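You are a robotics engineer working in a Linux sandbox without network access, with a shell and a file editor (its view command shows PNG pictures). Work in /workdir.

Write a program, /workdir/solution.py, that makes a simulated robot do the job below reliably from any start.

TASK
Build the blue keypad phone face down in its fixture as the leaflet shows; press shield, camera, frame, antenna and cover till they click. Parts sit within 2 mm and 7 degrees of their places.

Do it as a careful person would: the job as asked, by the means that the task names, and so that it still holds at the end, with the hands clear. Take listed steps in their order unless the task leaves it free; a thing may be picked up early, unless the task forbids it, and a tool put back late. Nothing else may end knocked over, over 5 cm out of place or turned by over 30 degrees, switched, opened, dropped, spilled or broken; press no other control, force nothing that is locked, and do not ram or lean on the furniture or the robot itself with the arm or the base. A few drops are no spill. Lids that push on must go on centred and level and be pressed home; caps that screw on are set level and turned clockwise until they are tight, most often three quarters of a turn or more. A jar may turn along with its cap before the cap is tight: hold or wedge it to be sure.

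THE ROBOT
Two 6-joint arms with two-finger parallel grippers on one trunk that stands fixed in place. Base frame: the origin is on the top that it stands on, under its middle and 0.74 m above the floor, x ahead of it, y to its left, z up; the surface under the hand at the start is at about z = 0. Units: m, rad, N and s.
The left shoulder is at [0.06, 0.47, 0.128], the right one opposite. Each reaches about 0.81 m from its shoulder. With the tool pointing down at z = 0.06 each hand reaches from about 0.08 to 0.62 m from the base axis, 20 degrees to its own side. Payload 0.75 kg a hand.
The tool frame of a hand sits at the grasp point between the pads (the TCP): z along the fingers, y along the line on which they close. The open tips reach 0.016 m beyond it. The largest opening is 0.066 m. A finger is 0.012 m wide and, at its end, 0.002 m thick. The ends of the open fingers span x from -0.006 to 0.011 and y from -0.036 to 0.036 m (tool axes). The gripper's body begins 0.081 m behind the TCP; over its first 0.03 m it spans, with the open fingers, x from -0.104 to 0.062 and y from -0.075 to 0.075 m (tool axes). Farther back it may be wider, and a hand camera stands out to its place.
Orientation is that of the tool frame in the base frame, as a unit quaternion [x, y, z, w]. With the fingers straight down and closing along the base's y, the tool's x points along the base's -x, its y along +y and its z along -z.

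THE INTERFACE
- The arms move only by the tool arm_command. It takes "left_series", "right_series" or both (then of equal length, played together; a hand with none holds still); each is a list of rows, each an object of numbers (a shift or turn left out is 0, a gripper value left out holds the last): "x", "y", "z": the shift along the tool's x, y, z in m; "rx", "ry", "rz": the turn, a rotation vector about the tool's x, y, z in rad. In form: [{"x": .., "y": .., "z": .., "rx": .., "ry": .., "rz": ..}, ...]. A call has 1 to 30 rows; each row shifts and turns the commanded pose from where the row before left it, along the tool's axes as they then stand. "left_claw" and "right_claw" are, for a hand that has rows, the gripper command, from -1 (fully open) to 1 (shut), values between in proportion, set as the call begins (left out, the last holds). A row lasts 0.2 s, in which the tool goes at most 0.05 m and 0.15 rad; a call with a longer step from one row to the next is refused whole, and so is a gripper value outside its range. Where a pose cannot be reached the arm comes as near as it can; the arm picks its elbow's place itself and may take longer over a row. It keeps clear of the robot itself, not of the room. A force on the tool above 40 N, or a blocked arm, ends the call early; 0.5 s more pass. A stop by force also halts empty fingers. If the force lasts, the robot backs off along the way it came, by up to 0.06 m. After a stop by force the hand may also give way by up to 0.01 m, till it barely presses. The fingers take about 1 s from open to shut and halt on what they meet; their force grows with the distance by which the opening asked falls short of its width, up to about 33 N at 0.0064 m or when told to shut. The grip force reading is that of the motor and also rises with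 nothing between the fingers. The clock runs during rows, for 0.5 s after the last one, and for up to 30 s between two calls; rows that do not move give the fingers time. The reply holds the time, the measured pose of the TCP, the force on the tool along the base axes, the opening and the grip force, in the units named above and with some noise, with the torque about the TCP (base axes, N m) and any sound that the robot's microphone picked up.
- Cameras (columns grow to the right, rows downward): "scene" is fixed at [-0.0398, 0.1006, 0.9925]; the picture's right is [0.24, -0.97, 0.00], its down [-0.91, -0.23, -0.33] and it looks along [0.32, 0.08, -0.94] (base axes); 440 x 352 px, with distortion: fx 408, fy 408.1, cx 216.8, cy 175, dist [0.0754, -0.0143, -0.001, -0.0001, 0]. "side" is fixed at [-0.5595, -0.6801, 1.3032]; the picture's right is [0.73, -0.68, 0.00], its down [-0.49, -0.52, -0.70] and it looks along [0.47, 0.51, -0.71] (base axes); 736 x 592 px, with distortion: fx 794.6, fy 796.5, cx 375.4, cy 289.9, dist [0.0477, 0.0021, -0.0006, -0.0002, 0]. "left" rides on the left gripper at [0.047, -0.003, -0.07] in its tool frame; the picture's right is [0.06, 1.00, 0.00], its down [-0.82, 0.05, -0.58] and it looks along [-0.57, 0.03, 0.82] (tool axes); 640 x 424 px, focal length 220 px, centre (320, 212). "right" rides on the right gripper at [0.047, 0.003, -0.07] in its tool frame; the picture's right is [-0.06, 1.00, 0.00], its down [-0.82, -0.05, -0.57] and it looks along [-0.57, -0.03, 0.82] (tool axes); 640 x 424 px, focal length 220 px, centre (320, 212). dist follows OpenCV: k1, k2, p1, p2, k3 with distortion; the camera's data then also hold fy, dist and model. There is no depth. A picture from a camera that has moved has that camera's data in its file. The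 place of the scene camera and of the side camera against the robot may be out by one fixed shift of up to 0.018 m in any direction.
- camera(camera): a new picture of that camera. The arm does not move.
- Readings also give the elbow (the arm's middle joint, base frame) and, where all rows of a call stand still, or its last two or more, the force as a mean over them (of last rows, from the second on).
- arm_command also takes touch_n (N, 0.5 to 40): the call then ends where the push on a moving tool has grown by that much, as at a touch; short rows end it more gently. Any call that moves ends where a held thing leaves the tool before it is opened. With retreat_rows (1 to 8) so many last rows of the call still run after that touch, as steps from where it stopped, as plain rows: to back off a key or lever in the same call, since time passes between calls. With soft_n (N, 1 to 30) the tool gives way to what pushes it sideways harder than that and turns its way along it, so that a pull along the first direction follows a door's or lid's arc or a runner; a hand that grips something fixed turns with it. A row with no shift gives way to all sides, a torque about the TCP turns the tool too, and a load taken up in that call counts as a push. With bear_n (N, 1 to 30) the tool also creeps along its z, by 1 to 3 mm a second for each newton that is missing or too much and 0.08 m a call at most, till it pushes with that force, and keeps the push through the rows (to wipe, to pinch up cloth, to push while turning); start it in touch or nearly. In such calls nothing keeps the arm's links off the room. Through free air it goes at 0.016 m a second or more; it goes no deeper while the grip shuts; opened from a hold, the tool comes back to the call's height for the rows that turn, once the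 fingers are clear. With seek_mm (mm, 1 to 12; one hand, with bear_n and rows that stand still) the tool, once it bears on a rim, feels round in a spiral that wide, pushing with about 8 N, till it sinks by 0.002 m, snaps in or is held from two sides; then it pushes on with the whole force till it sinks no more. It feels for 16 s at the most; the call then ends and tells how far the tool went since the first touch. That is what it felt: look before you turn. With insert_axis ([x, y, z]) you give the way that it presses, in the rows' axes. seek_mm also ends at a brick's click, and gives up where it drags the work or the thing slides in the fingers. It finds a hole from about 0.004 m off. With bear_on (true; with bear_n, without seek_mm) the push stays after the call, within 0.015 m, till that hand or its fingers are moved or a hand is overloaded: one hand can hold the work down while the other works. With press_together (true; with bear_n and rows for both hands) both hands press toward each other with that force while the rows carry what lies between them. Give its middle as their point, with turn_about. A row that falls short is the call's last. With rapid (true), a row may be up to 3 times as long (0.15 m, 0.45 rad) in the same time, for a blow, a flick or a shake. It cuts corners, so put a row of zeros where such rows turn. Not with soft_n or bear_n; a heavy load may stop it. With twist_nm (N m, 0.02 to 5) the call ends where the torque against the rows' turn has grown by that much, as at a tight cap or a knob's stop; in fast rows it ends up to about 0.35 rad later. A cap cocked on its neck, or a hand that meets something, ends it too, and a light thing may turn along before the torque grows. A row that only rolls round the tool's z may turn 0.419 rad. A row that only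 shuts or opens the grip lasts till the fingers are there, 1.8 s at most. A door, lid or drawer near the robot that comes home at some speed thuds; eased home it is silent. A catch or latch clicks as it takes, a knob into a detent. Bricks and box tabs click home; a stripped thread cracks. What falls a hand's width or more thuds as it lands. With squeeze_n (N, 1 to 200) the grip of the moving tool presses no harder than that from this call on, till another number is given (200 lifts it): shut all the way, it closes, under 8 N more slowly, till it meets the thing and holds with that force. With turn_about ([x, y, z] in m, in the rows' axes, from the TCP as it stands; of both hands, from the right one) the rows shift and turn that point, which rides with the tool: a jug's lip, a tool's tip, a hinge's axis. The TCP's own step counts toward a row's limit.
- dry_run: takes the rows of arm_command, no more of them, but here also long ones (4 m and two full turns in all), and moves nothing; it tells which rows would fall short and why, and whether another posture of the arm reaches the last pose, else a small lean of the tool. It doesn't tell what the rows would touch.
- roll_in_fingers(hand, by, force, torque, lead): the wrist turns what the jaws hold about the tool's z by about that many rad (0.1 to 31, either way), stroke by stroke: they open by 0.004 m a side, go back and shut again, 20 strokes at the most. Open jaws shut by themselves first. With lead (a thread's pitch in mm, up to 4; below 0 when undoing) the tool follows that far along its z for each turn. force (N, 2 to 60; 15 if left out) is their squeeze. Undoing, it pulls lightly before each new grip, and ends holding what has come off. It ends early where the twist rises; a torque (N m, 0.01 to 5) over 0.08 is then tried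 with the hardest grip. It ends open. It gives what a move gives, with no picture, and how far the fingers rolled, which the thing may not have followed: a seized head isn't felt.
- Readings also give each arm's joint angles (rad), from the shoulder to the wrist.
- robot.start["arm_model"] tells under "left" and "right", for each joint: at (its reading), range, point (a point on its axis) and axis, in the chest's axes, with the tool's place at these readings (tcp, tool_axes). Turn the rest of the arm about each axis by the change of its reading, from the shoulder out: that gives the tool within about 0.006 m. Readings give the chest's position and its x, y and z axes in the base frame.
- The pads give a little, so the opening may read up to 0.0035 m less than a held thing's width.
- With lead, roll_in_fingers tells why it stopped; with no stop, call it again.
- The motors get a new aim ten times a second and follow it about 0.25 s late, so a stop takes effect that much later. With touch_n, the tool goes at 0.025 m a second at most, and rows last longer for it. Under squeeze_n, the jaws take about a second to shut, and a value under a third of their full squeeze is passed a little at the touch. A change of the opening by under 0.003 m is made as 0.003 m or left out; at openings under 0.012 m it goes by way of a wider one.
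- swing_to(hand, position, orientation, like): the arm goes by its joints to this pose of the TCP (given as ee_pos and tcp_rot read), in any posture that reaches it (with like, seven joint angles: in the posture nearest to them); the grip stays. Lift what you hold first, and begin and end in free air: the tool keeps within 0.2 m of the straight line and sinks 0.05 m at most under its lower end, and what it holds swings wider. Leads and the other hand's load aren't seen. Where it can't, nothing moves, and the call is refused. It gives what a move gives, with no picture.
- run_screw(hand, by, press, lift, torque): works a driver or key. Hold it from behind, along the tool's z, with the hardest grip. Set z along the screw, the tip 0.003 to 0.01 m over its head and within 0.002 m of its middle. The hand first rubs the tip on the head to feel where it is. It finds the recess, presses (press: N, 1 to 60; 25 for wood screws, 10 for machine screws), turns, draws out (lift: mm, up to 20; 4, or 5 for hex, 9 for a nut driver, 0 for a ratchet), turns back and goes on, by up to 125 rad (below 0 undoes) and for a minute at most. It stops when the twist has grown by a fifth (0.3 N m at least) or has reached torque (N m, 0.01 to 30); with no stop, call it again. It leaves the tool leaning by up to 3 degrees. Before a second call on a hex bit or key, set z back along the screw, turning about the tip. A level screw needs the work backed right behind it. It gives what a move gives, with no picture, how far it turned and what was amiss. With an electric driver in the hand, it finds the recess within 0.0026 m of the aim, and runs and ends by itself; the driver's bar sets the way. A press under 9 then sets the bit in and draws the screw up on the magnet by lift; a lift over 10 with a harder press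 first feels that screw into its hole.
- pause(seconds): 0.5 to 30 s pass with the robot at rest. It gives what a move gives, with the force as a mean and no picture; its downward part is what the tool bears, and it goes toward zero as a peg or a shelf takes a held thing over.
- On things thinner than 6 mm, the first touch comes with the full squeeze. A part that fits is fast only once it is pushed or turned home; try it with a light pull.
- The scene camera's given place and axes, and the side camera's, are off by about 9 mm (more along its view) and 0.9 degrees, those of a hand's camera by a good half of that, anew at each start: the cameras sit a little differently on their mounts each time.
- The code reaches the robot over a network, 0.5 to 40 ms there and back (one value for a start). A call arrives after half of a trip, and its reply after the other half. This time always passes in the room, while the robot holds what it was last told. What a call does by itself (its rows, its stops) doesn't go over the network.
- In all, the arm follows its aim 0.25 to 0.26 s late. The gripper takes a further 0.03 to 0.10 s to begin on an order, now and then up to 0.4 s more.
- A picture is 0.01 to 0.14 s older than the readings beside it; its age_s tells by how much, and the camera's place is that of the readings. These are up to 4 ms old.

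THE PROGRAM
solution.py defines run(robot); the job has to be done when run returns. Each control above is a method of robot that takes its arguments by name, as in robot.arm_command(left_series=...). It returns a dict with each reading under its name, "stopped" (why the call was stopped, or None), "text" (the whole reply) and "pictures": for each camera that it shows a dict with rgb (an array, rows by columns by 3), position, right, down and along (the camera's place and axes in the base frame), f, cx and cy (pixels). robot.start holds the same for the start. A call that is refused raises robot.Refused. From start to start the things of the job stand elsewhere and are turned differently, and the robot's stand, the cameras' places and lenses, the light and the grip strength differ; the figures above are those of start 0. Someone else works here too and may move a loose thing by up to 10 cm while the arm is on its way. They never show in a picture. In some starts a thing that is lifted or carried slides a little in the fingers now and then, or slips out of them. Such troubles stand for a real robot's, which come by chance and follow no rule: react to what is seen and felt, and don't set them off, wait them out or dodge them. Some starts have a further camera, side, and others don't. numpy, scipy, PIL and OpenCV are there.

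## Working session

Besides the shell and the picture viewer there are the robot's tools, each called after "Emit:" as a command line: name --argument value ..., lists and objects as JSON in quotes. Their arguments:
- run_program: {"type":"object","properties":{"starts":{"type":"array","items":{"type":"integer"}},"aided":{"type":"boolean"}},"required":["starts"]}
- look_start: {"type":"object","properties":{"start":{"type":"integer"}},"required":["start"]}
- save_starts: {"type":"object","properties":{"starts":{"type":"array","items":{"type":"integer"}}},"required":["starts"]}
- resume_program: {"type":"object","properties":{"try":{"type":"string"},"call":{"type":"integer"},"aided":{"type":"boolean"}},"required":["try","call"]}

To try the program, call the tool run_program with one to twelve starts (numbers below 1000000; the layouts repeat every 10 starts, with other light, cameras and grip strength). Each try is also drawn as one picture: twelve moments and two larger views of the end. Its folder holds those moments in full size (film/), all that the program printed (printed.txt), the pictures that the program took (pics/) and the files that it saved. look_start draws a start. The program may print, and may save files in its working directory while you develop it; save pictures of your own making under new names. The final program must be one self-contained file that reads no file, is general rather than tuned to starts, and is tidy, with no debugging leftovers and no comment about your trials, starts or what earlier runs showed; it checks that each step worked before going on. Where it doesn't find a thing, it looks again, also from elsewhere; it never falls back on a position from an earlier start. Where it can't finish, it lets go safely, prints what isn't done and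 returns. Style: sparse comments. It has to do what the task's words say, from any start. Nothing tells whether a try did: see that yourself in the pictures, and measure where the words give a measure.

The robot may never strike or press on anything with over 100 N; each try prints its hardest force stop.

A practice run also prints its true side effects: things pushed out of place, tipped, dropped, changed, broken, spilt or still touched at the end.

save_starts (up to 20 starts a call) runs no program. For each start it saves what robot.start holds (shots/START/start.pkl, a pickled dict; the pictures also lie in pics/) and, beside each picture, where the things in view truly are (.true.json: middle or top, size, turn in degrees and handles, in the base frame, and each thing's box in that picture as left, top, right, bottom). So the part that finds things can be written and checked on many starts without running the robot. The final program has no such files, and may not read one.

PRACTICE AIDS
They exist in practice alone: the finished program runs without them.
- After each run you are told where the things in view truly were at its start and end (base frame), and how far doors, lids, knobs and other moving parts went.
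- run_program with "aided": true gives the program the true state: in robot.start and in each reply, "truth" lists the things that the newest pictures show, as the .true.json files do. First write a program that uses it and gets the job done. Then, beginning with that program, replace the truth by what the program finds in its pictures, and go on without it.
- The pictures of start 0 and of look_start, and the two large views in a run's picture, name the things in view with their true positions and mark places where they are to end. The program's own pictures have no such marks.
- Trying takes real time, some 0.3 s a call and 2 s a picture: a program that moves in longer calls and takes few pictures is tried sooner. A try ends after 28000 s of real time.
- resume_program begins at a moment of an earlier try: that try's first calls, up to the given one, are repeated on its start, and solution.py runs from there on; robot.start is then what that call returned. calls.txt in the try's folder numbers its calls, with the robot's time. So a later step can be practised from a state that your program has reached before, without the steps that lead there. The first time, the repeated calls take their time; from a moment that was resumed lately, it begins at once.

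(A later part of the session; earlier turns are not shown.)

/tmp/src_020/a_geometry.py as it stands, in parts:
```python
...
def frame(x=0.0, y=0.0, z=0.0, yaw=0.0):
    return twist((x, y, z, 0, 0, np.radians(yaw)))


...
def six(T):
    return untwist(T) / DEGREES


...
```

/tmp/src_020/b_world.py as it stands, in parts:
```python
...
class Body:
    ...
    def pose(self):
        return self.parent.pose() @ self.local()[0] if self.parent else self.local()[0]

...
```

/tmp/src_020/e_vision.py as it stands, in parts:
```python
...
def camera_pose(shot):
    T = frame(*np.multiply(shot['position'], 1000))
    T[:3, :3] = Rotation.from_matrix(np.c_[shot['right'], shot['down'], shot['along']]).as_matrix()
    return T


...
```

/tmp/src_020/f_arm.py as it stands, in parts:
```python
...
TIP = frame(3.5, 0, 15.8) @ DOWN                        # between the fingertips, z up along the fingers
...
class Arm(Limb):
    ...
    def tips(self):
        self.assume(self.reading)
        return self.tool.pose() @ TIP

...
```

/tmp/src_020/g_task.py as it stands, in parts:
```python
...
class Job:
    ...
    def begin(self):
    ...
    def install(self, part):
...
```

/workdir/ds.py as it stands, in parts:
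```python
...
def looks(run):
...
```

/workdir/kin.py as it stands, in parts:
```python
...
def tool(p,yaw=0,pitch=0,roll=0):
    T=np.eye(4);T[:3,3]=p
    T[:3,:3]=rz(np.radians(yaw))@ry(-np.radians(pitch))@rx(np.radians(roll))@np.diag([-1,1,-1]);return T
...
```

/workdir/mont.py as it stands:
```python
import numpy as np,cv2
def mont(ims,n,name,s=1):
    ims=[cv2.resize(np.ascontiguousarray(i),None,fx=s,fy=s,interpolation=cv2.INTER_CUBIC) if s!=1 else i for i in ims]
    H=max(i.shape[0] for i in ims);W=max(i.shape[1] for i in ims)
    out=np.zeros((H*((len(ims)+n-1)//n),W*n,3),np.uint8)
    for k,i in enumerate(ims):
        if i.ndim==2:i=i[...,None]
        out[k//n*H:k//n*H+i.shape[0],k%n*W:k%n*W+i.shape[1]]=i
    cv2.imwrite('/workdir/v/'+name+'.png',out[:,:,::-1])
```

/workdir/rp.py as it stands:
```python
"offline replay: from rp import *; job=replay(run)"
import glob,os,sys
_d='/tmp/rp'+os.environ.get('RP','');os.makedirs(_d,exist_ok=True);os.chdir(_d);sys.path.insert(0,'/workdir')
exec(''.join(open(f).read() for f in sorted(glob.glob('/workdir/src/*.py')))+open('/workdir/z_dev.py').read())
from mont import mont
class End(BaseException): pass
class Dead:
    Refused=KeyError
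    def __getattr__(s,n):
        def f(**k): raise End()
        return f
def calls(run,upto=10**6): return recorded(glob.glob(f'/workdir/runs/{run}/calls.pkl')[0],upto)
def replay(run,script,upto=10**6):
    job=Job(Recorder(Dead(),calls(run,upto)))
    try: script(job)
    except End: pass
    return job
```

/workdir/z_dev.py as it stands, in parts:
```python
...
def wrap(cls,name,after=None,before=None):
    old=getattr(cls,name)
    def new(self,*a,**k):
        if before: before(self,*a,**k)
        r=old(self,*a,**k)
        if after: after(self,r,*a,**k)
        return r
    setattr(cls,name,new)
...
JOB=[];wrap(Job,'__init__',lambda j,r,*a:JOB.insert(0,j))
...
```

```bash
cd /workdir; cat > t41.py <<'E'
from ds import *
run=sys.argv[1];a,b=int(sys.argv[2]),int(sys.argv[3]);D=looks(run);C=list(calls(run,b))
def rd(r,n='left'):
    T=frame(*np.multiply(r[n+'_ee_pos'],1000));T[:3,:3]=Rotation.from_quat(r[n+'_tcp_rot']).as_matrix();return T
M=inv(rd(C[0]))@camera_pose(C[0]['pictures']['left'])
for i in range(a,b+1):
    n,k,r=C[i]
    T=rd(r) if n!='camera' else camera_pose(r['pictures']['left'])@inv(M)
    s=''
    if i in D: s='filter tips-reading %s  shell %s'%((D[i]['tool']@TIP)[:3,3]-(T@TIP)[:3,3],D[i]['poses']['front shell'][:3,3])
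    print(i,n[:3],r.get('time'),(T@TIP)[:3,3],r.get('left_gripper_width'),s)
E
python -W ignore t41.py 020_start4 113 128
```

```text
113 cam None [224.74 -59.36  35.02] None filter tips-reading [0.19 5.43 2.95]  shell [306.66 169.97   8.02]
114 arm 163.2 [307.68 191.72  23.72] 0.0543 
115 cam None [308.06 191.55  23.93] None filter tips-reading [-1.77  4.2  -0.11]  shell [306.82 169.93   7.96]
116 arm 165.4 [308.84 193.11  14.48] 0.0543 
117 cam None [308.98 193.43  14.42] None filter tips-reading [-1.71  3.97  0.06]  shell [306.77 170.01   7.94]
118 arm 167.7 [308.53 193.5   14.14] 0.0543 
119 cam None [308.78 193.64  14.36] None filter tips-reading [-1.75  4.   -0.07]  shell [306.77 170.04   7.93]
120 arm 169.8 [307.06 193.92  14.24] 0.0543 
121 arm 171.4 [309.1  192.66  14.95] 0.0543 
122 arm 172.9 [309.46 192.83  14.23] 0.0543 
123 arm 174.5 [309.23 193.05  15.04] 0.0543 
124 cam None [309.48 193.01  14.66] None filter tips-reading [-1.68  4.08  0.17]  shell [306.76 170.1    7.92]
125 arm 176.7 [308.86 193.02  14.24] 0.0543 
126 cam None [309.3  193.03  14.18] None filter tips-reading [-1.7   3.99  0.11]  shell [306.76 170.13   7.91]
127 arm 178.7 [309.66 193.98  12.63] 0.0543 
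128 arm 179.9 [309.95 193.93  11.91] 0.0572 
```

```bash
cd /workdir; cat > t42.py <<'E'
from rp import *
def st(t,a):
    if 112<a.robot.n<127: print(t,a.robot.n,'read',(a.reading@TIP)[:3,3],'tips',a.tips()[:3,3],'tool',six(a.tool.state),'shell',six(JOB[0].parts['front shell'].pose()))
wrap(Arm,'settle',lambda a,r,g,*x:(st('settle',a),112<a.robot.n<127 and print('   goal',six(g))))
wrap(Arm,'picture',lambda a,r:st('pic   ',a))
wrap(Job,'watch',lambda j,r,a:st('watch ',a))
def script(job):
    job.begin()
    for p in job.parts.values(): job.install(p)
replay('020_start4',script,127)
E
python -W ignore t42.py
```

```text
pic    113 read [224.65 -57.97  34.96] tips [224.95 -54.    37.98] tool [-0.01  0.04 -0.27  0.17  0.15  0.08] shell [306.65 170.     8.02  -0.24   0.05 -89.98]
watch  113 read [224.65 -57.97  34.96] tips [224.93 -53.93  37.98] tool [-0.02  0.11 -0.25  0.22  0.2   0.11] shell [306.66 169.97   8.02  -0.24   0.05 -89.98]
pic    115 read [308.14 192.89  23.84] tips [306.43 196.32  24.06] tool [-0.    0.02 -0.04  0.03  0.03  0.02] shell [306.66 169.97   8.02  -0.24   0.05 -89.98]
watch  115 read [308.14 192.89  23.84] tips [306.29 195.76  23.83] tool [ 0.19 -0.29  0.17 -0.02  0.04  0.06] shell [306.82 169.93   7.96  -0.14   0.03 -90.01]
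settle 116 read [308.84 193.11  14.48] tips [307.04 195.92  14.51] tool [ 0.18 -0.27  0.16 -0.02  0.03  0.05] shell [306.82 169.93   7.96  -0.14   0.03 -90.01]
   goal [307.42 195.99  14.1   -0.31   0.17  -0.17]
pic    117 read [309.05 194.7   14.35] tips [307.24 197.51  14.37] tool [ 0.17 -0.27  0.15 -0.02  0.03  0.05] shell [306.82 169.93   7.96  -0.14   0.03 -90.01]
watch  117 read [309.05 194.7   14.35] tips [307.27 197.41  14.48] tool [ 0.15 -0.38  0.06 -0.07 -0.01  0.02] shell [306.77 170.01   7.94  -0.1   -0.02 -90.01]
settle 118 read [308.53 193.5   14.14] tips [306.81 196.23  14.25] tool [ 0.15 -0.37  0.06 -0.07 -0.01  0.02] shell [306.77 170.01   7.94  -0.1   -0.02 -90.01]
   goal [307.2  196.06  14.14  -0.26  -0.37  -0.25]
pic    119 read [308.84 194.86  14.28] tips [307.11 197.58  14.38] tool [ 0.15 -0.36  0.06 -0.07 -0.01  0.02] shell [306.77 170.01   7.94  -0.1   -0.02 -90.01]
watch  119 read [308.84 194.86  14.28] tips [307.03 197.64  14.29] tool [ 0.23 -0.33  0.14 -0.1  -0.03  0.  ] shell [306.77 170.04   7.93  -0.07  -0.06 -90.01]
settle 123 read [309.23 193.05  15.04] tips [307.45 195.87  15.09] tool [ 0.21 -0.31  0.13 -0.1  -0.03  0.  ] shell [306.77 170.04   7.93  -0.07  -0.06 -90.01]
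   goal [307.17 196.09  14.18  -0.21  -0.59  -0.29]
pic    124 read [309.53 194.18  14.6 ] tips [307.75 196.99  14.64] tool [ 0.21 -0.3   0.13 -0.1  -0.03  0.  ] shell [306.77 170.04   7.93  -0.07  -0.06 -90.01]
watch  124 read [309.53 194.18  14.6 ] tips [307.8  197.09  14.83] tool [ 0.16 -0.26 -0.04 -0.11 -0.04  0.01] shell [306.76 170.1    7.92  -0.06  -0.08 -90.  ]
settle 125 read [308.86 193.02  14.24] tips [307.14 195.94  14.46] tool [ 0.16 -0.26 -0.04 -0.11 -0.04  0.01] shell [306.76 170.1    7.92  -0.06  -0.08 -90.  ]
   goal [307.05 196.14  14.2   -0.2   -0.8   -0.31]
pic    126 read [309.34 194.16  14.13] tips [307.61 197.07  14.34] tool [ 0.15 -0.26 -0.04 -0.11 -0.04  0.01] shell [306.76 170.1    7.92  -0.06  -0.08 -90.  ]
watch  126 read [309.34 194.16  14.13] tips [307.6  197.01  14.29] tool [ 0.18 -0.31 -0.   -0.11 -0.05  0.  ] shell [306.76 170.13   7.91  -0.05  -0.1  -89.99]
```

```bash
cd /workdir; ls; wc -l src/*; cat mk.sh; cat src/a_geometry.py src/b_world.py
```

```text
M.pkl
PS.pkl
V.pkl
bundle.py
dev.py
ds.py
e1.py
e2.py
e3.py
e4.py
e5.py
e6.py
e7.py
ed.py
geo.py
ident.pkl
ident0.pkl
ident1.pkl
kin.py
lab.py
lg.sh
m0.py
m1.py
mk.sh
mont.py
mount0.pkl
ovs.py
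pics
plot.py
rp.py
runs
shots
sm.py
small.py
solution.py
src
start0
t1.py
t10.py
t11.py
t12.py
t13.py
t14.py
t15.py
t16.py
t17.py
t18.py
t19.py
t2.py
t20.py
t21.py
t22.py
t23.py
t24.py
t25.py
t26.py
t27.py
t28.py
t29.py
t3.py
t30.py
t31.py
t32.py
t33.py
t34.py
t35.py
t36.py
t37.py
t38.py
t39.py
t4.py
t40.py
t41.py
t42.py
t5.py
t6.py
t7.py
t8.py
t9.py
tools.py
v
vis.py
x1.py
x2.py
x3.py
z_dev.py
   86 src/a_geometry.py
  103 src/b_world.py
   49 src/c_shapes.py
  184 src/d_models.py
  279 src/e_vision.py
  159 src/f_arm.py
  390 src/g_task.py
 1250 total
#!/bin/sh
cd /workdir; if [ -n "$1" ]; then cat src/*.py z_dev.py $1 > solution.py; else cat src/*.py > solution.py; fi; python -c "import ast;ast.parse(open('solution.py').read())"; wc -l solution.py
"""Builds the keypad phone in its fixture. Lengths are in mm; a part's x axis points to the phone's top."""
from dataclasses import dataclass

import cv2
import numpy as np
from numpy.linalg import inv, norm
from scipy.linalg import block_diag
from scipy.spatial.transform import Rotation


# ---------------------------------------------------------------- geometry

def twist(v):
    T = np.eye(4)
    T[:3, :3] = cv2.Rodrigues(np.array(v[3:], float))[0]
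    T[:3, 3] = v[:3]
    return T


def untwist(T):
    return np.r_[T[:3, 3], Rotation.from_matrix(T[:3, :3]).as_rotvec()]


def frame(x=0.0, y=0.0, z=0.0, yaw=0.0):
    return twist((x, y, z, 0, 0, np.radians(yaw)))


def tilted(pitch, roll=0.0):
    return twist((0, 0, 0, 0, -np.radians(pitch), 0)) @ twist((0, 0, 0, np.radians(roll), 0, 0))


DOWN = np.diag([-1.0, 1, -1, 1])
DEGREES = np.r_[1, 1, 1, [np.pi / 180] * 3]


def six(T):
    return untwist(T) / DEGREES


def moved(T, points):
    return np.asarray(points, float) @ T[:3, :3].T + T[:3, 3]


def heading(T):
    return np.degrees(np.arctan2(T[1, 0], T[0, 0]))


def wrapped(angle, period=360):
    return (angle + period / 2) % period - period / 2


def lean(T):
    return np.degrees(np.arccos(min(abs(T[2, 2]), 1)))


def adjoint(T):
    A = np.zeros((6, 6))
    A[:3, :3] = A[3:, 3:] = T[:3, :3]
    A[:3, 3:] = np.cross(T[:3, 3], T[:3, :3].T).T
    return A


def forward(side, q):
    """The tool's pose and the joints' screws; side is 1 for the left arm and -1 for the right."""
    roll, bend = np.array([0.0, 0, -side]), np.array([0.0, 1, 0])
    links = [(0, 0, roll), (0, 0, bend), (60, 300, bend), (0, 300, roll), (0, 0, bend), (0, 0, roll)]
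    T, screws = frame(60, 470 * side, 128.2), []
    for (x, z, axis), angle in zip(links, q):
        T = T @ twist((x, 0, z, *(axis * angle)))
        axis = T[:3, :3] @ axis
        screws.append(np.r_[np.cross(T[:3, 3], axis), axis])
    return T @ frame(z=199.7), np.array(screws).T


def inverse(side, T):
    """Joint angles for a tool pose, or for the nearest one where it lies out of reach."""
    x, y, z = T[:3, 3] - 199.7 * T[:3, 2] - (60, 470 * side, 128.2)
    upper, kink = np.hypot(300, 60), np.arctan2(60, 300)
    elbow = np.arccos(np.clip((x * x + y * y + z * z - upper ** 2 - 300 ** 2) / (600 * upper), -1, 1))
    shoulder = np.arctan2(np.hypot(x, y), z) - np.arctan2(300 * np.sin(elbow), upper + 300 * np.cos(elbow))
    waist = np.arctan2(y, x)
    M = (frame(yaw=np.degrees(waist)) @ twist((0, 0, 0, 0, shoulder + elbow, 0)))[:3, :3].T @ T[:3, :3]
    return np.array([-side * waist, shoulder - kink, elbow + kink, -side * np.arctan2(M[1, 2], M[0, 2]),
                     np.arccos(min(M[2, 2], 1)), -side * np.arctan2(M[2, 1], -M[2, 0])])


# ---------------------------------------------------------------- what is known, as one Kalman filter

class World:
    def __init__(self):
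        self.bodies, self.P = [], np.zeros((0, 0))

    def shift(self, step):
        for body in self.bodies:
            body.shift(step[body.slot])

    def snapshot(self):
        return [(body.parent, body.state.copy()) for body in self.bodies], self.P.copy()

    def restore(self, snapshot):
        for body, (parent, state) in zip(self.bodies, snapshot[0]):
            body.parent, body.state = parent, state.copy()
        self.P = snapshot[1].copy()

    def measure(self, H, surprise, sigma):
        gain = self.P @ H.T @ inv(H @ self.P @ H.T + np.diag(np.square(sigma)))
        self.P = self.P - gain @ H @ self.P
        self.shift(gain @ surprise)


class Body:
    """A pose in its parent's frame, uncertain by sigma (mm and degrees along its own axes)."""

    def __init__(self, world, parent, state, sigma, shape=None):
        self.world, self.parent, self.state, self.shape, self.sigma = world, parent, state, shape, sigma
        self.slot = slice(len(world.P), len(world.P) + 6)
        self.match, self.seen = 0.0, 0
        world.bodies.append(self)
        world.P = block_diag(world.P, np.zeros((6, 6)))
        self.loosen(sigma)

    def local(self):
        return self.state, adjoint(self.state)

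    def shift(self, step):
        self.state = self.state @ twist(step)

    def pose(self):
        return self.parent.pose() @ self.local()[0] if self.parent else self.local()[0]

    def screws(self):
        if self.parent:
            J, above = self.parent.screws(), adjoint(self.parent.pose())
        else:
            J, above = np.zeros((6, len(self.world.P))), np.eye(6)
        J[:, self.slot] = above @ self.local()[1]
        return J

    def against(self, other):
        """How the filter's state moves this body against another, along its own axes."""
        return adjoint(inv(self.pose())) @ (self.screws() - (other.screws() if other else 0))

    def doubt(self, other):
        G = self.against(other)
        return np.sqrt(np.maximum(np.diag(G @ self.world.P @ G.T), 0)) / DEGREES

    def loosen(self, sigma):
        self.world.P[self.slot, self.slot] += np.diag((DEGREES * sigma) ** 2)

    def put(self, parent, state, sigma):
        self.parent, self.state = parent, state
        self.world.P[self.slot] = self.world.P[:, self.slot] = 0
        self.loosen(sigma)

    def attach(self, parent):
        F = np.eye(len(self.world.P))
        F[self.slot] = self.against(parent)
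        self.world.P = F @ self.world.P @ F.T
        self.parent, self.state = parent, inv(parent.pose()) @ self.pose() if parent else self.pose()

    def turn(self, yaw):
        F = np.eye(len(self.world.P))
        F[self.slot, self.slot] = adjoint(frame(yaw=-yaw))
        self.state, self.world.P = self.state @ frame(yaw=yaw), F @ self.world.P @ F.T

    def fade(self, keep):
        self.state = twist(keep * untwist(self.state))
        self.world.P[self.slot] *= keep
        self.world.P[:, self.slot] *= keep
        self.loosen(np.sqrt(1 - keep ** 2) * np.array(self.sigma))


class Linkage(Body):
    """An arm at its joint readings; its state is the errors of those readings."""

    def __init__(self, world, base, side):
        super().__init__(world, base, np.zeros(6), (0.005, 0.015, 0.015, 1.5, 2.5, 4))
        self.side, self.readings, self.cached = side, np.zeros(6), (None, None)

    def local(self):
        q = self.readings + self.state
        if not np.array_equal(q, self.cached[0]):
            self.cached = q, forward(self.side, q)
        return self.cached[1]

    def shift(self, step):
        self.state = self.state + step
```

```bash
cd /workdir; cat src/f_arm.py src/g_task.py | head -c 29000
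```

```text
# ---------------------------------------------------------------- arms

TIP = frame(3.5, 0, 15.8) @ DOWN                        # between the fingertips, z up along the fingers
PLAY = np.array([4, 10.5, 8, 4, 2, 5]) / 1000           # how far friction holds each joint back, rad
STIFFNESS = np.array([43, 265, 227, 10.4, 37, 10.4]) * 1000
LOWEST, HIGHEST = np.array([-3, -1.2, 0.62, -3, 0.2, -2.95]), np.array([3, 1.2, 3.05, 3, 2.15, 2.95])


class Trouble(Exception):
    pass


class Mishap(Trouble):
    """A part is not where it should be, and has to be looked for."""


def raised(T, height):
    return frame(z=height) @ T


def between(A, B, step, turn):
    v = untwist(inv(A) @ B)
    n = int(np.ceil(max(norm(v[:3]) / step, norm(v[3:]) / turn, 1e-6)))
    return [A @ twist(v * k / n) for k in range(1, n + 1)]


def row(A, B):
    v = untwist(inv(A) @ B)
    return dict(zip(('x', 'y', 'z', 'rx', 'ry', 'rz'), map(float, np.r_[v[:3] / 1000, v[3:]])))


class Arm(Limb):
    """Moves the fingertips to true poses, allowing for the readings' errors and the joints' sag and play."""

    def __init__(self, robot, world, name):
        super().__init__(world, name, robot.start)
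        self.robot, self.held, self.shots, self.clicks = robot, None, 0, 0
        self.sag, self.trend = np.array([0, -9, 0, 8, -1, 0]) / 1000, np.zeros(6)
        self.rebase()

    def rebase(self):
        self.command, self.aim = self.reading, inverse(self.side, self.reading)

    def tips(self):
        self.assume(self.reading)
        return self.tool.pose() @ TIP

    def outward(self, T):
        return T[:2, 3] - (60, 470 * self.side)

    def joints_for(self, tips):
        T = inv(self.base.pose()) @ tips @ inv(self.wrist.state @ self.tool.state @ TIP)
        return inverse(self.side, T) - self.linkage.state

    def reaches(self, tips):
        if not all(((LOWEST < q) & (q < HIGHEST)).all() for q in map(self.joints_for, (tips, raised(tips, 25)))):
            return False
        if norm(self.outward(tips)) > 260:
            return True
        out, near = (forward(self.side, self.joints_for(frame(*self.outward(tips) * share) @ tips) + self.sag)[0]
                     for share in (0.5, -0.035))
        reply = self.robot.dry_run(**{self.name + '_series': [row(self.command, out), row(out, near)]})
        return 'fall short' not in reply['text']

    def rows_through(self, path, load=0.0):
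        rows = []
        for q in path:
            self.trend = np.where(np.abs(q - self.aim) > 3e-4, np.sign(q - self.aim), self.trend)
            self.aim = q
            lead = self.sag + PLAY * self.trend + load
            lead[1] += max(norm(self.outward(forward(self.side, q)[0])) - 400, 0) * (2.5 * self.trend[1] - 5) / 1e5
            for T in between(self.command, forward(self.side, q + lead)[0], 49, 0.148):
                rows.append(row(self.command, T))
                self.command = T
        return rows

    def listen(self, reply):
        self.clicks += 'snap' in reply['text'] or 'click' in reply['text']

    def send(self, rows, **options):
        """Plays the rows; tells whether all of them ran."""
        for first in range(0, len(rows), 30):
            reply = self.robot.arm_command(**{self.name + '_series': rows[first:first + 30]}, **options)
            self.note(reply)
            self.force = np.array(reply.get(self.name + '_mean force', reply[self.name + '_force']))
            self.listen(reply)
            stopped = reply['stopped'] or 'out of reach' in reply['text']
            if stopped:
                self.rebase()
            if self.held and (self.opening < self.held.width - 3 or 'left the tool' in reply['text']):
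                raise Mishap(f'the {self.held.kind.name} slipped out of the fingers')
            if stopped:
                return False
        return True

    def go(self, *goals, step=35):
        path = [self.aim]
        for goal in goals:
            start, end = forward(self.side, path[-1])[0], forward(self.side, self.joints_for(goal))[0]
            path += [inverse(self.side, T) for T in between(start, end, step, 0.11)]
        return self.send(self.rows_through(path[1:]) + [{}])

    def push(self, force):
        """Aims the soft joints so far beyond their place that the tips press straight down."""
        T, screws = forward(self.side, self.aim)
        down = np.array([0, 0, -force])
        load = screws.T @ np.r_[down, np.cross((T @ TIP)[:3, 3], down)] / STIFFNESS
        self.trend = np.sign(load) * (np.abs(load) > 1e-3)
        return self.send(self.rows_through([self.aim], load) + [{}] * 3)

    def learn(self, gain):
        self.sag += gain * np.clip(self.aim - inverse(self.side, self.reading), -0.015, 0.015)

    def travel(self, goal, height=55):
        """Up, across and down; higher if something stops the arm."""
        for extra in (0, 25, 60):
            here = self.tips()
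            level = max(height + extra, min(here[2, 3], goal[2, 3]))
            if norm(goal[:2, 3] - here[:2, 3]) < 15 and not extra:
                level = min(here[2, 3], goal[2, 3])
            if self.go(*(raised(T, level - T[2, 3]) for T in (here, goal) if T[2, 3] < level - 1), goal):
                return self.learn(0.5)
        raise Trouble(f'the {self.name} arm was stopped on its way')

    def miss(self, goal, sideways, upward):
        """How far the tips are from the goal, as a share of the tolerances."""
        off = six(inv(goal) @ self.tips())
        return max(norm(off[:2]) / sideways, abs(off[2]) / upward, norm(off[3:]) / (0.4 + sideways / 2))

    def settle(self, goal, sideways, upward, tries=10):
        """Comes down till the tips are on the goal, with a slight swing that turns every joint; False if they are blocked."""
        out = np.r_[self.outward(goal), 0] / norm(self.outward(goal))
        top = raised(goal, 6)
        top[:3, :3] = Rotation.from_rotvec(1.6 * np.cross((0, 0, 1), out) + 1.2 * out, degrees=True).as_matrix() @ top[:3, :3]
        for n in range(tries):
            high, low = self.joints_for(top), self.joints_for(goal)
            rows = self.rows_through([high]) + [{}] + self.rows_through([(high + low) / 2, low]) + [{}]
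            if not self.send(rows) or self.force[2] > 9 and self.tips()[2, 3] > goal[2, 3] + 1:
                return False
            if self.miss(goal, sideways, upward) < 1 + n / 10:
                return True
            self.learn(max(0.8 / (1 + n / 2), 0.3))
        return True

    def grip(self, opening):
        self.send([{}], squeeze_n=14, **{self.name + '_claw': float(np.clip(1 - opening / 33, -1, 1))})

    def picture(self):
        reply = self.robot.camera(camera=self.name)
        self.listen(reply)
        shot = reply['pictures'][self.name]
        self.shots += 1
        self.mount = self.mount @ twist(untwist(inv(self.reading @ self.mount) @ camera_pose(shot)) / self.shots)
        picture = Picture(shot, self)
        self.reading = picture.reading
        self.assume(self.reading)
        return picture


# ---------------------------------------------------------------- the job

PARK = {'left': frame(330, 340, 150, -45), 'right': frame(260, -390, 140, 60)}
GOOD = 0.42                                             # share of edges that match when a thing is there
NARROW, WIDE = (5, 3.5, 2.5), (12, 8, 5, 3.5, 2.5)      # how far edges are sought in each round of a fit, pixels
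STAGE = frame(*KIT[1].stored)                           # the display's stand, where the right hand passes parts on
PROUD = 0.8                                             # how high a part stands before it has clicked


def viewpoint(point, yaw, distance, pitch=0.0, roll=0.0):
    """The fingertips' pose from which the hand camera has the point in plain view."""
    in_view = frame(47 - 0.2 * distance, 0, 0.98 * distance - 70)
    return frame(*point, yaw) @ tilted(pitch, roll) @ DOWN @ inv(in_view) @ TIP


class Part(Body):
    def __init__(self, world, kind, board):
        super().__init__(world, board, frame(*kind.stored), (0.3, 0.3, 0.1, 0.1, 0.1, 0.5), Shape(kind.model))
        self.kind, self.width, self.placed = kind, 0.0, False

    def loosen_by(self, *sigma):
        self.loosen(np.multiply(sigma, (1, 1, 1, 1, 1, self.kind.turns > 0)))

    def lying(self):
        pose = self.pose()
        return pose if lean(pose) > 4 else frame(*pose[:3, 3], heading(pose))

    def distance(self, pose):
        """How far the part's corners lie from where they would with that pose."""
        corners = np.c_[rect(0, 0, *2 * self.shape.half), np.full(4, self.shape.top / 2)]
        return norm(moved(self.pose(), corners) - moved(pose, corners), axis=1).max()


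class Job:
    def __init__(self, robot):
        self.world = world = World()
        self.left, self.right = Arm(robot, world, 'left'), Arm(robot, world, 'right')
        lying = (50, 50, 1.5, 0.15, 0.15, 30)
        self.fixture = Body(world, None, frame(z=7.5), lying, Shape(fixture_model(), MAT))
        self.boards = {'large': Body(world, None, frame(z=6), lying),
                       'small': Body(world, None, frame(z=6), lying, Shape(stands_model('small')))}
        self.parts = {kind.name: Part(world, kind, self.boards[kind.board]) for kind in KIT}
        self.found, self.covered = {self.left.tool, self.right.tool}, set()

    def seat_of(self, part):
        """The holder, and the pose in it at which the part comes to rest when let go."""
        return self.parts.get(part.kind.holder, self.fixture), raised(frame(*part.kind.seat), PROUD * bool(part.kind.press))

    def take_turn(self, arm):
        other = self.right if arm is self.left else self.left
        if norm(other.tips()[:2, 3] - PARK[other.name][:2, 3]) > 30:
            other.travel(PARK[other.name])

    # ------------------------------------------------------------ looking

    def located(self, body):
        return body in self.found or body.parent is not None and self.located(body.parent)

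    def in_view(self, picture):
        bodies = [self.fixture, self.boards['small'], *self.parts.values()]
        return [body for body in bodies if body not in self.covered and self.located(body)
                and picture.shows(body) and norm(picture.seen_pose(body)[:3, 3]) < 240 + 4 * body.shape.radius]

    def update(self, picture, reaches=NARROW):
        picture.arm.assume(picture.reading)
        bodies = self.in_view(picture)
        for part in self.parts.values():
            part.match, part.seen = 0.0, 0
        if bodies:
            fit(picture, bodies, reaches)

    def agree(self, pictures, part, reaches=NARROW):
        """Fits the pictures; notes on the part how well it matches in all of them."""
        matched = seen = 0
        for picture in pictures:
            self.update(picture, reaches)
            matched, seen = matched + part.match * part.seen, seen + part.seen
        part.match, part.seen = matched / (seen + 2), seen
        return part.match

    def follow(self, pictures, part, slip):
        """Fits the pictures with the part where it should be, or shifted by about slip if that matches clearly better."""
        match = self.agree(pictures, part)
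        still = self.world.snapshot()
        part.loosen_by(*slip)
        self.agree(pictures, part, WIDE[:-1])
        if self.agree(pictures, part, WIDE[-1:]) < match + 0.04 + 0.3 / np.sqrt(part.seen + 1):
            self.world.restore(still)
            part.match = match

    def views(self, point, distance, angles, turn=0):
        """Pictures of a point, one for each pitch and roll from which a hand can look at it."""
        point = np.array([np.clip(point[0], 150, 455), *point[1:]])
        arms, pictures = (self.left, self.right) if point[1] > -30 else (self.right, self.left), []
        for pitch, roll in angles:
            options = ((arm, viewpoint(point, turn - 70 * arm.side, distance, pitch + more, roll))
                       for more in (0, 18) for arm in arms)
            arm, pose = next((option for option in options if option[0].reaches(option[1])), (None, None))
            if arm:
                self.take_turn(arm)
                arm.travel(pose)
                if arm.opening < 55:
                    arm.grip(66)
                pictures.append(arm.picture())
        return pictures

    def side_views(self, part):
        return self.views(moved(part.pose(), (0, 0, part.shape.top)), 115 + 0.7 * part.shape.radius, [(0, -18), (0, 18)])

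    def discover(self, picture, body, middle):
        """Searches the table round a point for the fixture or a stocked board."""
        if body is self.fixture:
            shape, group = Shape(fixture_model(), PLATE), [body]
        else:
            name = next(name for name, board in self.boards.items() if board is body)
            shape = Shape(stocked_model(name))
            group = [part for part in self.parts.values() if part.parent is body] + [body] * bool(body.shape)
        level, arm = body.state[2, 3], picture.arm
        arm.assume(picture.reading)
        errors = (0,) if arm.camera.doubt(None)[2] < 4 else (-14, 0, 14)
        options = sorted((c for error in errors for c in candidates(picture, frame(*middle, level + error), shape, 190, 180, 2)),
                         key=lambda c: -c[0])
        before, results = self.world.snapshot(), []
        for _, pose in options[:3]:
            body.put(None, raised(pose, level - pose[2, 3]), body.sigma)
            self.world.measure(body.against(arm.camera)[:3], (0, 0, pose[2, 3] - level), (2, 2, 7))
            self.world.measure(body.against(arm.camera)[5:], [0], [0.04])
            fit(picture, group, (10, 7, 5, 3.5, 2.5))
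            seen = sum(member.seen for member in group)
            results.append((sum(member.match * member.seen for member in group) / (seen + 25), self.world.snapshot()))
            self.world.restore(before)
        score, best = max(results, key=lambda result: result[0], default=(0, None))
        if score > GOOD:
            self.world.restore(best)
            self.found.add(body)
        return score > GOOD

    def survey(self, arm, body, spots, yaw):
        for spot in spots:
            arm.travel(viewpoint((*spot, 0), yaw, 290), 150)
            if self.discover(arm.picture(), body, spot):
                return
        raise Trouble('the fixture or a parts board was not found')

    def calibrate(self, arm, target, yaw):
        """Views from several sides tell the errors of the arm's readings and of its camera's place."""
        pictures, doubts = [], self.world.P.copy()
        views = [(0, 210, 0, 0, 66), (45, 170, 12, 0, 66), (25, 140, -20, 18, 45), (-45, 150, -15, -5, 25), (-25, 135, 18, -18, 66)]
        for turn, distance, pitch, roll, opening in views:
            pose = viewpoint(target, yaw + turn, distance, pitch, roll)
            if arm.reaches(pose):
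                arm.grip(opening)
                arm.travel(pose)
                picture = arm.picture()
                self.update(picture, (20, 13, 8, 5, 3.5, 2.5) if len(pictures) < 3 else (10, 7, 4, 2.5))
                pictures.append(picture)
        self.world.P = doubts
        for picture in pictures:
            self.update(picture)
        for picture in pictures:
            fit(picture, [arm.tool], (10, 6, 4, 2.5), finger_edges)
        return pictures

    def begin(self):
        left, right, fixture, small = self.left, self.right, self.fixture, self.boards['small']
        right.travel(PARK['right'], 200)
        self.survey(left, fixture, [(310, 170), (310, 60), (310, 290), (430, 170), (220, 170)], -90)
        pictures = self.calibrate(left, fixture.pose()[:3, 3], -90)
        if sum(picture.redness(fixture, (81, 0, 0)) - picture.redness(fixture, (-81, 0, 0)) for picture in pictures) < 0:
            fixture.turn(180)
        self.survey(left, self.boards['large'], [(350, 390), (350, 290), (350, 490)], -90)
        self.take_turn(right)
        self.survey(right, small, [(280, -70), (280, -170), (200, 0), (380, -70)], 90)
        self.calibrate(right, small.pose()[:3, 3] - (20, 20, 0), 75)

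    # ------------------------------------------------------------ finding a part that was moved or has fallen

    def suppose(self, part, pose, picture):
        self.covered.discard(part)
        part.put(None, pose, np.zeros(6))
        part.loosen_by(4, 4, 6, 6, 6, 7)
        self.agree([picture], part, (8, 5, 4, 2.5))
        return part.match * part.seen / (part.seen + 6)

    def sightings(self, part, picture, middle):
        """Places in the picture where the part may lie, each with its score."""
        self.update(picture)
        holder, seat = self.seat_of(part)
        seat = holder.pose() @ seat
        levels = [7] + [seat[2, 3] + 3] * bool(norm(seat[:2, 3] - middle) < 170 and seat[2, 3] > 11)
        turn = 180 / part.kind.turns if part.kind.turns else 0
        alike = [other.pose()[:2, 3] for other in self.parts.values()
                 if other not in self.covered and 0.6 < other.shape.radius / part.shape.radius < 1.7 and other.shape.radius < 40]
        before, results = self.world.snapshot(), []
        for level in levels:
            for _, pose in candidates(picture, frame(*middle, level, heading(seat)), part.shape, 140, turn, 5):
                score = self.suppose(part, pose, picture)
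                if all(norm(place - part.pose()[:2, 3]) > 7 for place in alike):
                    results.append((score, pose, picture))
                self.world.restore(before)
                self.covered.add(part)
        return results

    def confirm(self, part, pose, picture):
        self.suppose(part, pose, picture)
        pictures = self.side_views(part)
        self.agree(pictures, part, WIDE)
        if self.agree(pictures + [picture], part) < GOOD:
            self.covered.add(part)
            return False
        tilt = np.cross(inv(part.pose())[:3, 2], (0, 0, 1))[:2]
        if lean(part.pose()) < 1 + 40 / part.shape.radius:
            self.world.measure(part.against(None)[3:5], -tilt, [0.003, 0.003])
        return True

    def seek(self, part):
        """Looks round the part's last known place, then farther off and from other sides."""
        last, distance = part.pose()[:2, 3], 125 + 1.5 * part.shape.radius
        part.attach(None)
        self.found.add(part)
        self.covered.add(part)
        for turn in (0, 65, -50):
            ahead = frame(yaw=turn + (-70 if last[1] > -30 else 70))[:2, 0]
            seen = []
            for step, pitch in ((0, 0), (-0.6, 0), (0.6, 22)):
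                middle = last + step * distance * ahead
                for picture in self.views((*middle, 7), distance, [(pitch, 0)], turn):
                    seen += self.sightings(part, picture, (last + middle) / 2)
                seen.sort(key=lambda sighting: -sighting[0])
                if seen and seen[0][0] > 0.6:
                    break
            if any(self.confirm(part, pose, picture) for score, pose, picture in seen[:3] if score > 0.33):
                return
        raise Trouble(f'the {part.kind.name} was not found lying right way up')

    # ------------------------------------------------------------ handling

    def choose(self, part):
        """An arm, a fingertip pose on the part that it can reach, as upright as may be, and the tips' lowest z."""
        far = part.kind.board == 'small' and norm((self.boards['small'].pose() @ STAGE - part.pose())[:2, 3]) > 25
        arms = (self.left, self.right) if far else (self.left,)
        for pitch in (0, 7, -12, 14, -24, 21):
            for arm in arms:
                for x, height, yaw, floor in part.kind.grips:
                    yaw += 180 * (abs(wrapped(heading(part.pose()) + yaw + 60 * arm.side)) > 90)
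                    rise = 4 * abs(np.sin(np.radians(pitch)))
                    grasp = frame(x * (arm is self.left), 0, height + rise, yaw) @ tilted(pitch)
                    if arm.reaches(part.lying() @ grasp):
                        return arm, grasp, floor + rise
        raise Trouble(f'the {part.kind.name} is out of reach')

    def watch(self, arm):
        """Sees whether the held part has slid between the pads."""
        part = arm.held
        free = 1 - np.abs((inv(part.state) @ TIP)[:2, 1])
        slip = np.r_[0.2 + 2.3 * free, 2, 5 - 4.5 * free, 0.7]
        part.loosen_by(*0.06 * slip)
        self.follow([arm.picture()], part, slip)

    def pick(self, arm, part, grasp, least):
        self.take_turn(arm)
        across = grasp[:3, 1]
        part.width = 2 * np.abs(part.shape.low @ across).max()
        over = lambda height: raised(part.lying() @ grasp, height)
        clear = part.shape.top - grasp[2, 3] + 3
        arm.grip(min(part.width + 10, 66))
        arm.travel(over(clear + 20))
        part.loosen_by(0.7, 0.7, 0.05, 0.1, 0.1, 1)
        if self.agree([arm.picture()], part, WIDE) > least:
            arm.settle(over(clear + 3), 1.6, 2)
            self.agree([arm.picture()], part)
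        if part.match < least:
            raise Mishap(f'the {part.kind.name} is not where it was')
        if not arm.settle(over(0), 0.9, 0.6):
            arm.go(raised(arm.tips(), -0.3))
        arm.grip(0)
        if abs(arm.opening + 0.7 - part.width) > 2:
            arm.grip(min(max(arm.opening, part.width) + 4, 66))
            raise Mishap(f'the fingers did not close on the {part.kind.name}')
        arm.assume(arm.reading)
        part.loosen_by(*(0.3 + 1.7 * np.abs(across[:2])), 0.25, *(0.7 - 0.3 * np.abs(across[:2])), 5)
        part.attach(arm.tool)
        tips, H = inv(part.state) @ TIP, part.against(arm.tool)
        self.world.measure(np.array([across @ H[:3], H[5]]), [across @ tips[:3, 3], np.radians(wrapped(heading(tips), 90))],
                           [0.25, 0.01])
        arm.held = part
        arm.go(raised(arm.tips(), 20), step=8)
        self.watch(arm)

    def place(self, arm, holder, seat, floor, tolerance):
        part = arm.held
        over = lambda height: raised(holder.pose() @ seat, height) @ inv(part.state) @ TIP
        lowest = lambda: max(floor - (seat @ inv(part.state) @ TIP)[2, 3], 0)
        hover = lambda: max(part.kind.guides, lowest()) + 1.3
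        arm.travel(over(hover() + 10), 42)
        self.watch(arm)
        for _ in range(4):
            arm.settle(over(hover()), tolerance, 0.5 + tolerance)
            self.watch(arm)
            if arm.miss(over(hover()), tolerance, 0.5 + tolerance) < 1.4:
                break
        arm.go(over(lowest() - 0.6), step=1.5)
        arm.held = None
        arm.grip(part.width + 2.6)
        part.put(holder, seat, np.zeros(6))
        part.loosen_by(*(tolerance * np.array([0.6, 0.6, 0.3, 0.5, 0.5, 2])))
        arm.go(raised(arm.tips(), 22), step=6)

    def seated(self, part):
        """Looks from two sides whether the part sits in its seat."""
        holder, seat = self.seat_of(part)
        pictures = self.side_views(part)
        part.put(holder, seat, np.zeros(6))
        part.loosen_by(0.3, 0.3, 0.2, 0.3, 0.3, 1)
        self.follow(pictures, part, (2, 2, 1.5, *np.full(3, 1 + 60 / part.shape.radius)))
        if part.match < GOOD:
            raise Mishap(f'the {part.kind.name} is not in its seat')
        return part.distance(holder.pose() @ seat) < 1.4

    def press(self, part, clicks):
        """Presses ever harder with the shut fingers till the part clicks."""
        arm = self.left
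        for point in (part.kind.press * 2)[:3]:
            if arm.clicks > clicks:
                break
            over = lambda height: frame(*moved(part.pose(), point) + (0, 0, height), heading(part.pose()))
            arm.grip(0)
            arm.travel(over(14))
            self.update(arm.picture())
            arm.settle(over(2.5), 0.9, 1.2)
            arm.go(over(0), step=1.5)
            for force in (7, 13, 19, 25, 31, 37):
                if not arm.push(force) or arm.clicks > clicks or arm.tips()[2, 3] < over(-4)[2, 3]:
                    break
            arm.go(over(0), over(22), step=8)
        if arm.clicks > clicks:
            part.state = raised(part.state, part.kind.seat[2] - part.state[2, 3])
            part.loosen_by(0.2, 0.2, 0.3, 0.1, 0.1, 0.2)
        return arm.clicks > clicks

    def install(self, part):
        holder, seat = self.seat_of(part)
        clicks, least = self.left.clicks, 0.45
        for _ in range(9):
            try:
                if part.distance(holder.pose() @ seat) < 6 and self.seated(part):
                    if not part.kind.press or self.press(part, clicks):
                        part.placed = True
                        self.covered |= {self.parts[name] for name in part.kind.hides}
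                        return
                arm, grasp, floor = self.choose(part)
                self.pick(arm, part, grasp, least)
                if arm is self.left:
                    clicks = arm.clicks
                    self.place(arm, holder, seat, floor, 0.55)
                else:
                    self.place(arm, self.boards['small'], STAGE, 0, 1.5)
            except Mishap as mishap:
                print(f'{mishap}: looking for it')
                self.left.held = self.right.held = None
                self.seek(part)
                least = 0.27
        raise Trouble(f'the {part.kind.name} could not be seated')

    def withdraw(self):
        """Sets down what a hand still holds, and takes both hands clear."""
        for arm in (self.left, self.right):
            if arm.held:
                height, arm.held = arm.held.pose()[2, 3], None
                arm.send([dict(z=0.002)] * max(int(height / 2), 1), touch_n=6)
                arm.grip(66)
            arm.travel(PARK[arm.name])
            arm.grip(66)


def run(robot):
    job = Job(robot)
    try:
        job.begin()
        for part in job.parts.values():
            job.install(part)
    except (Trouble, robot.Refused) as trouble:
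        print(f'Stopped: {trouble}.')
    try:
        job.withdraw()
    except (Trouble, robot.Refused) as trouble:
        print(f'The hands could not be taken clear: {trouble}.')
    missing = [name for name, part in job.parts.items() if not part.placed]
    print('Not fitted: ' + ', '.join(missing) + '.' if missing else 'The phone is built.')
```

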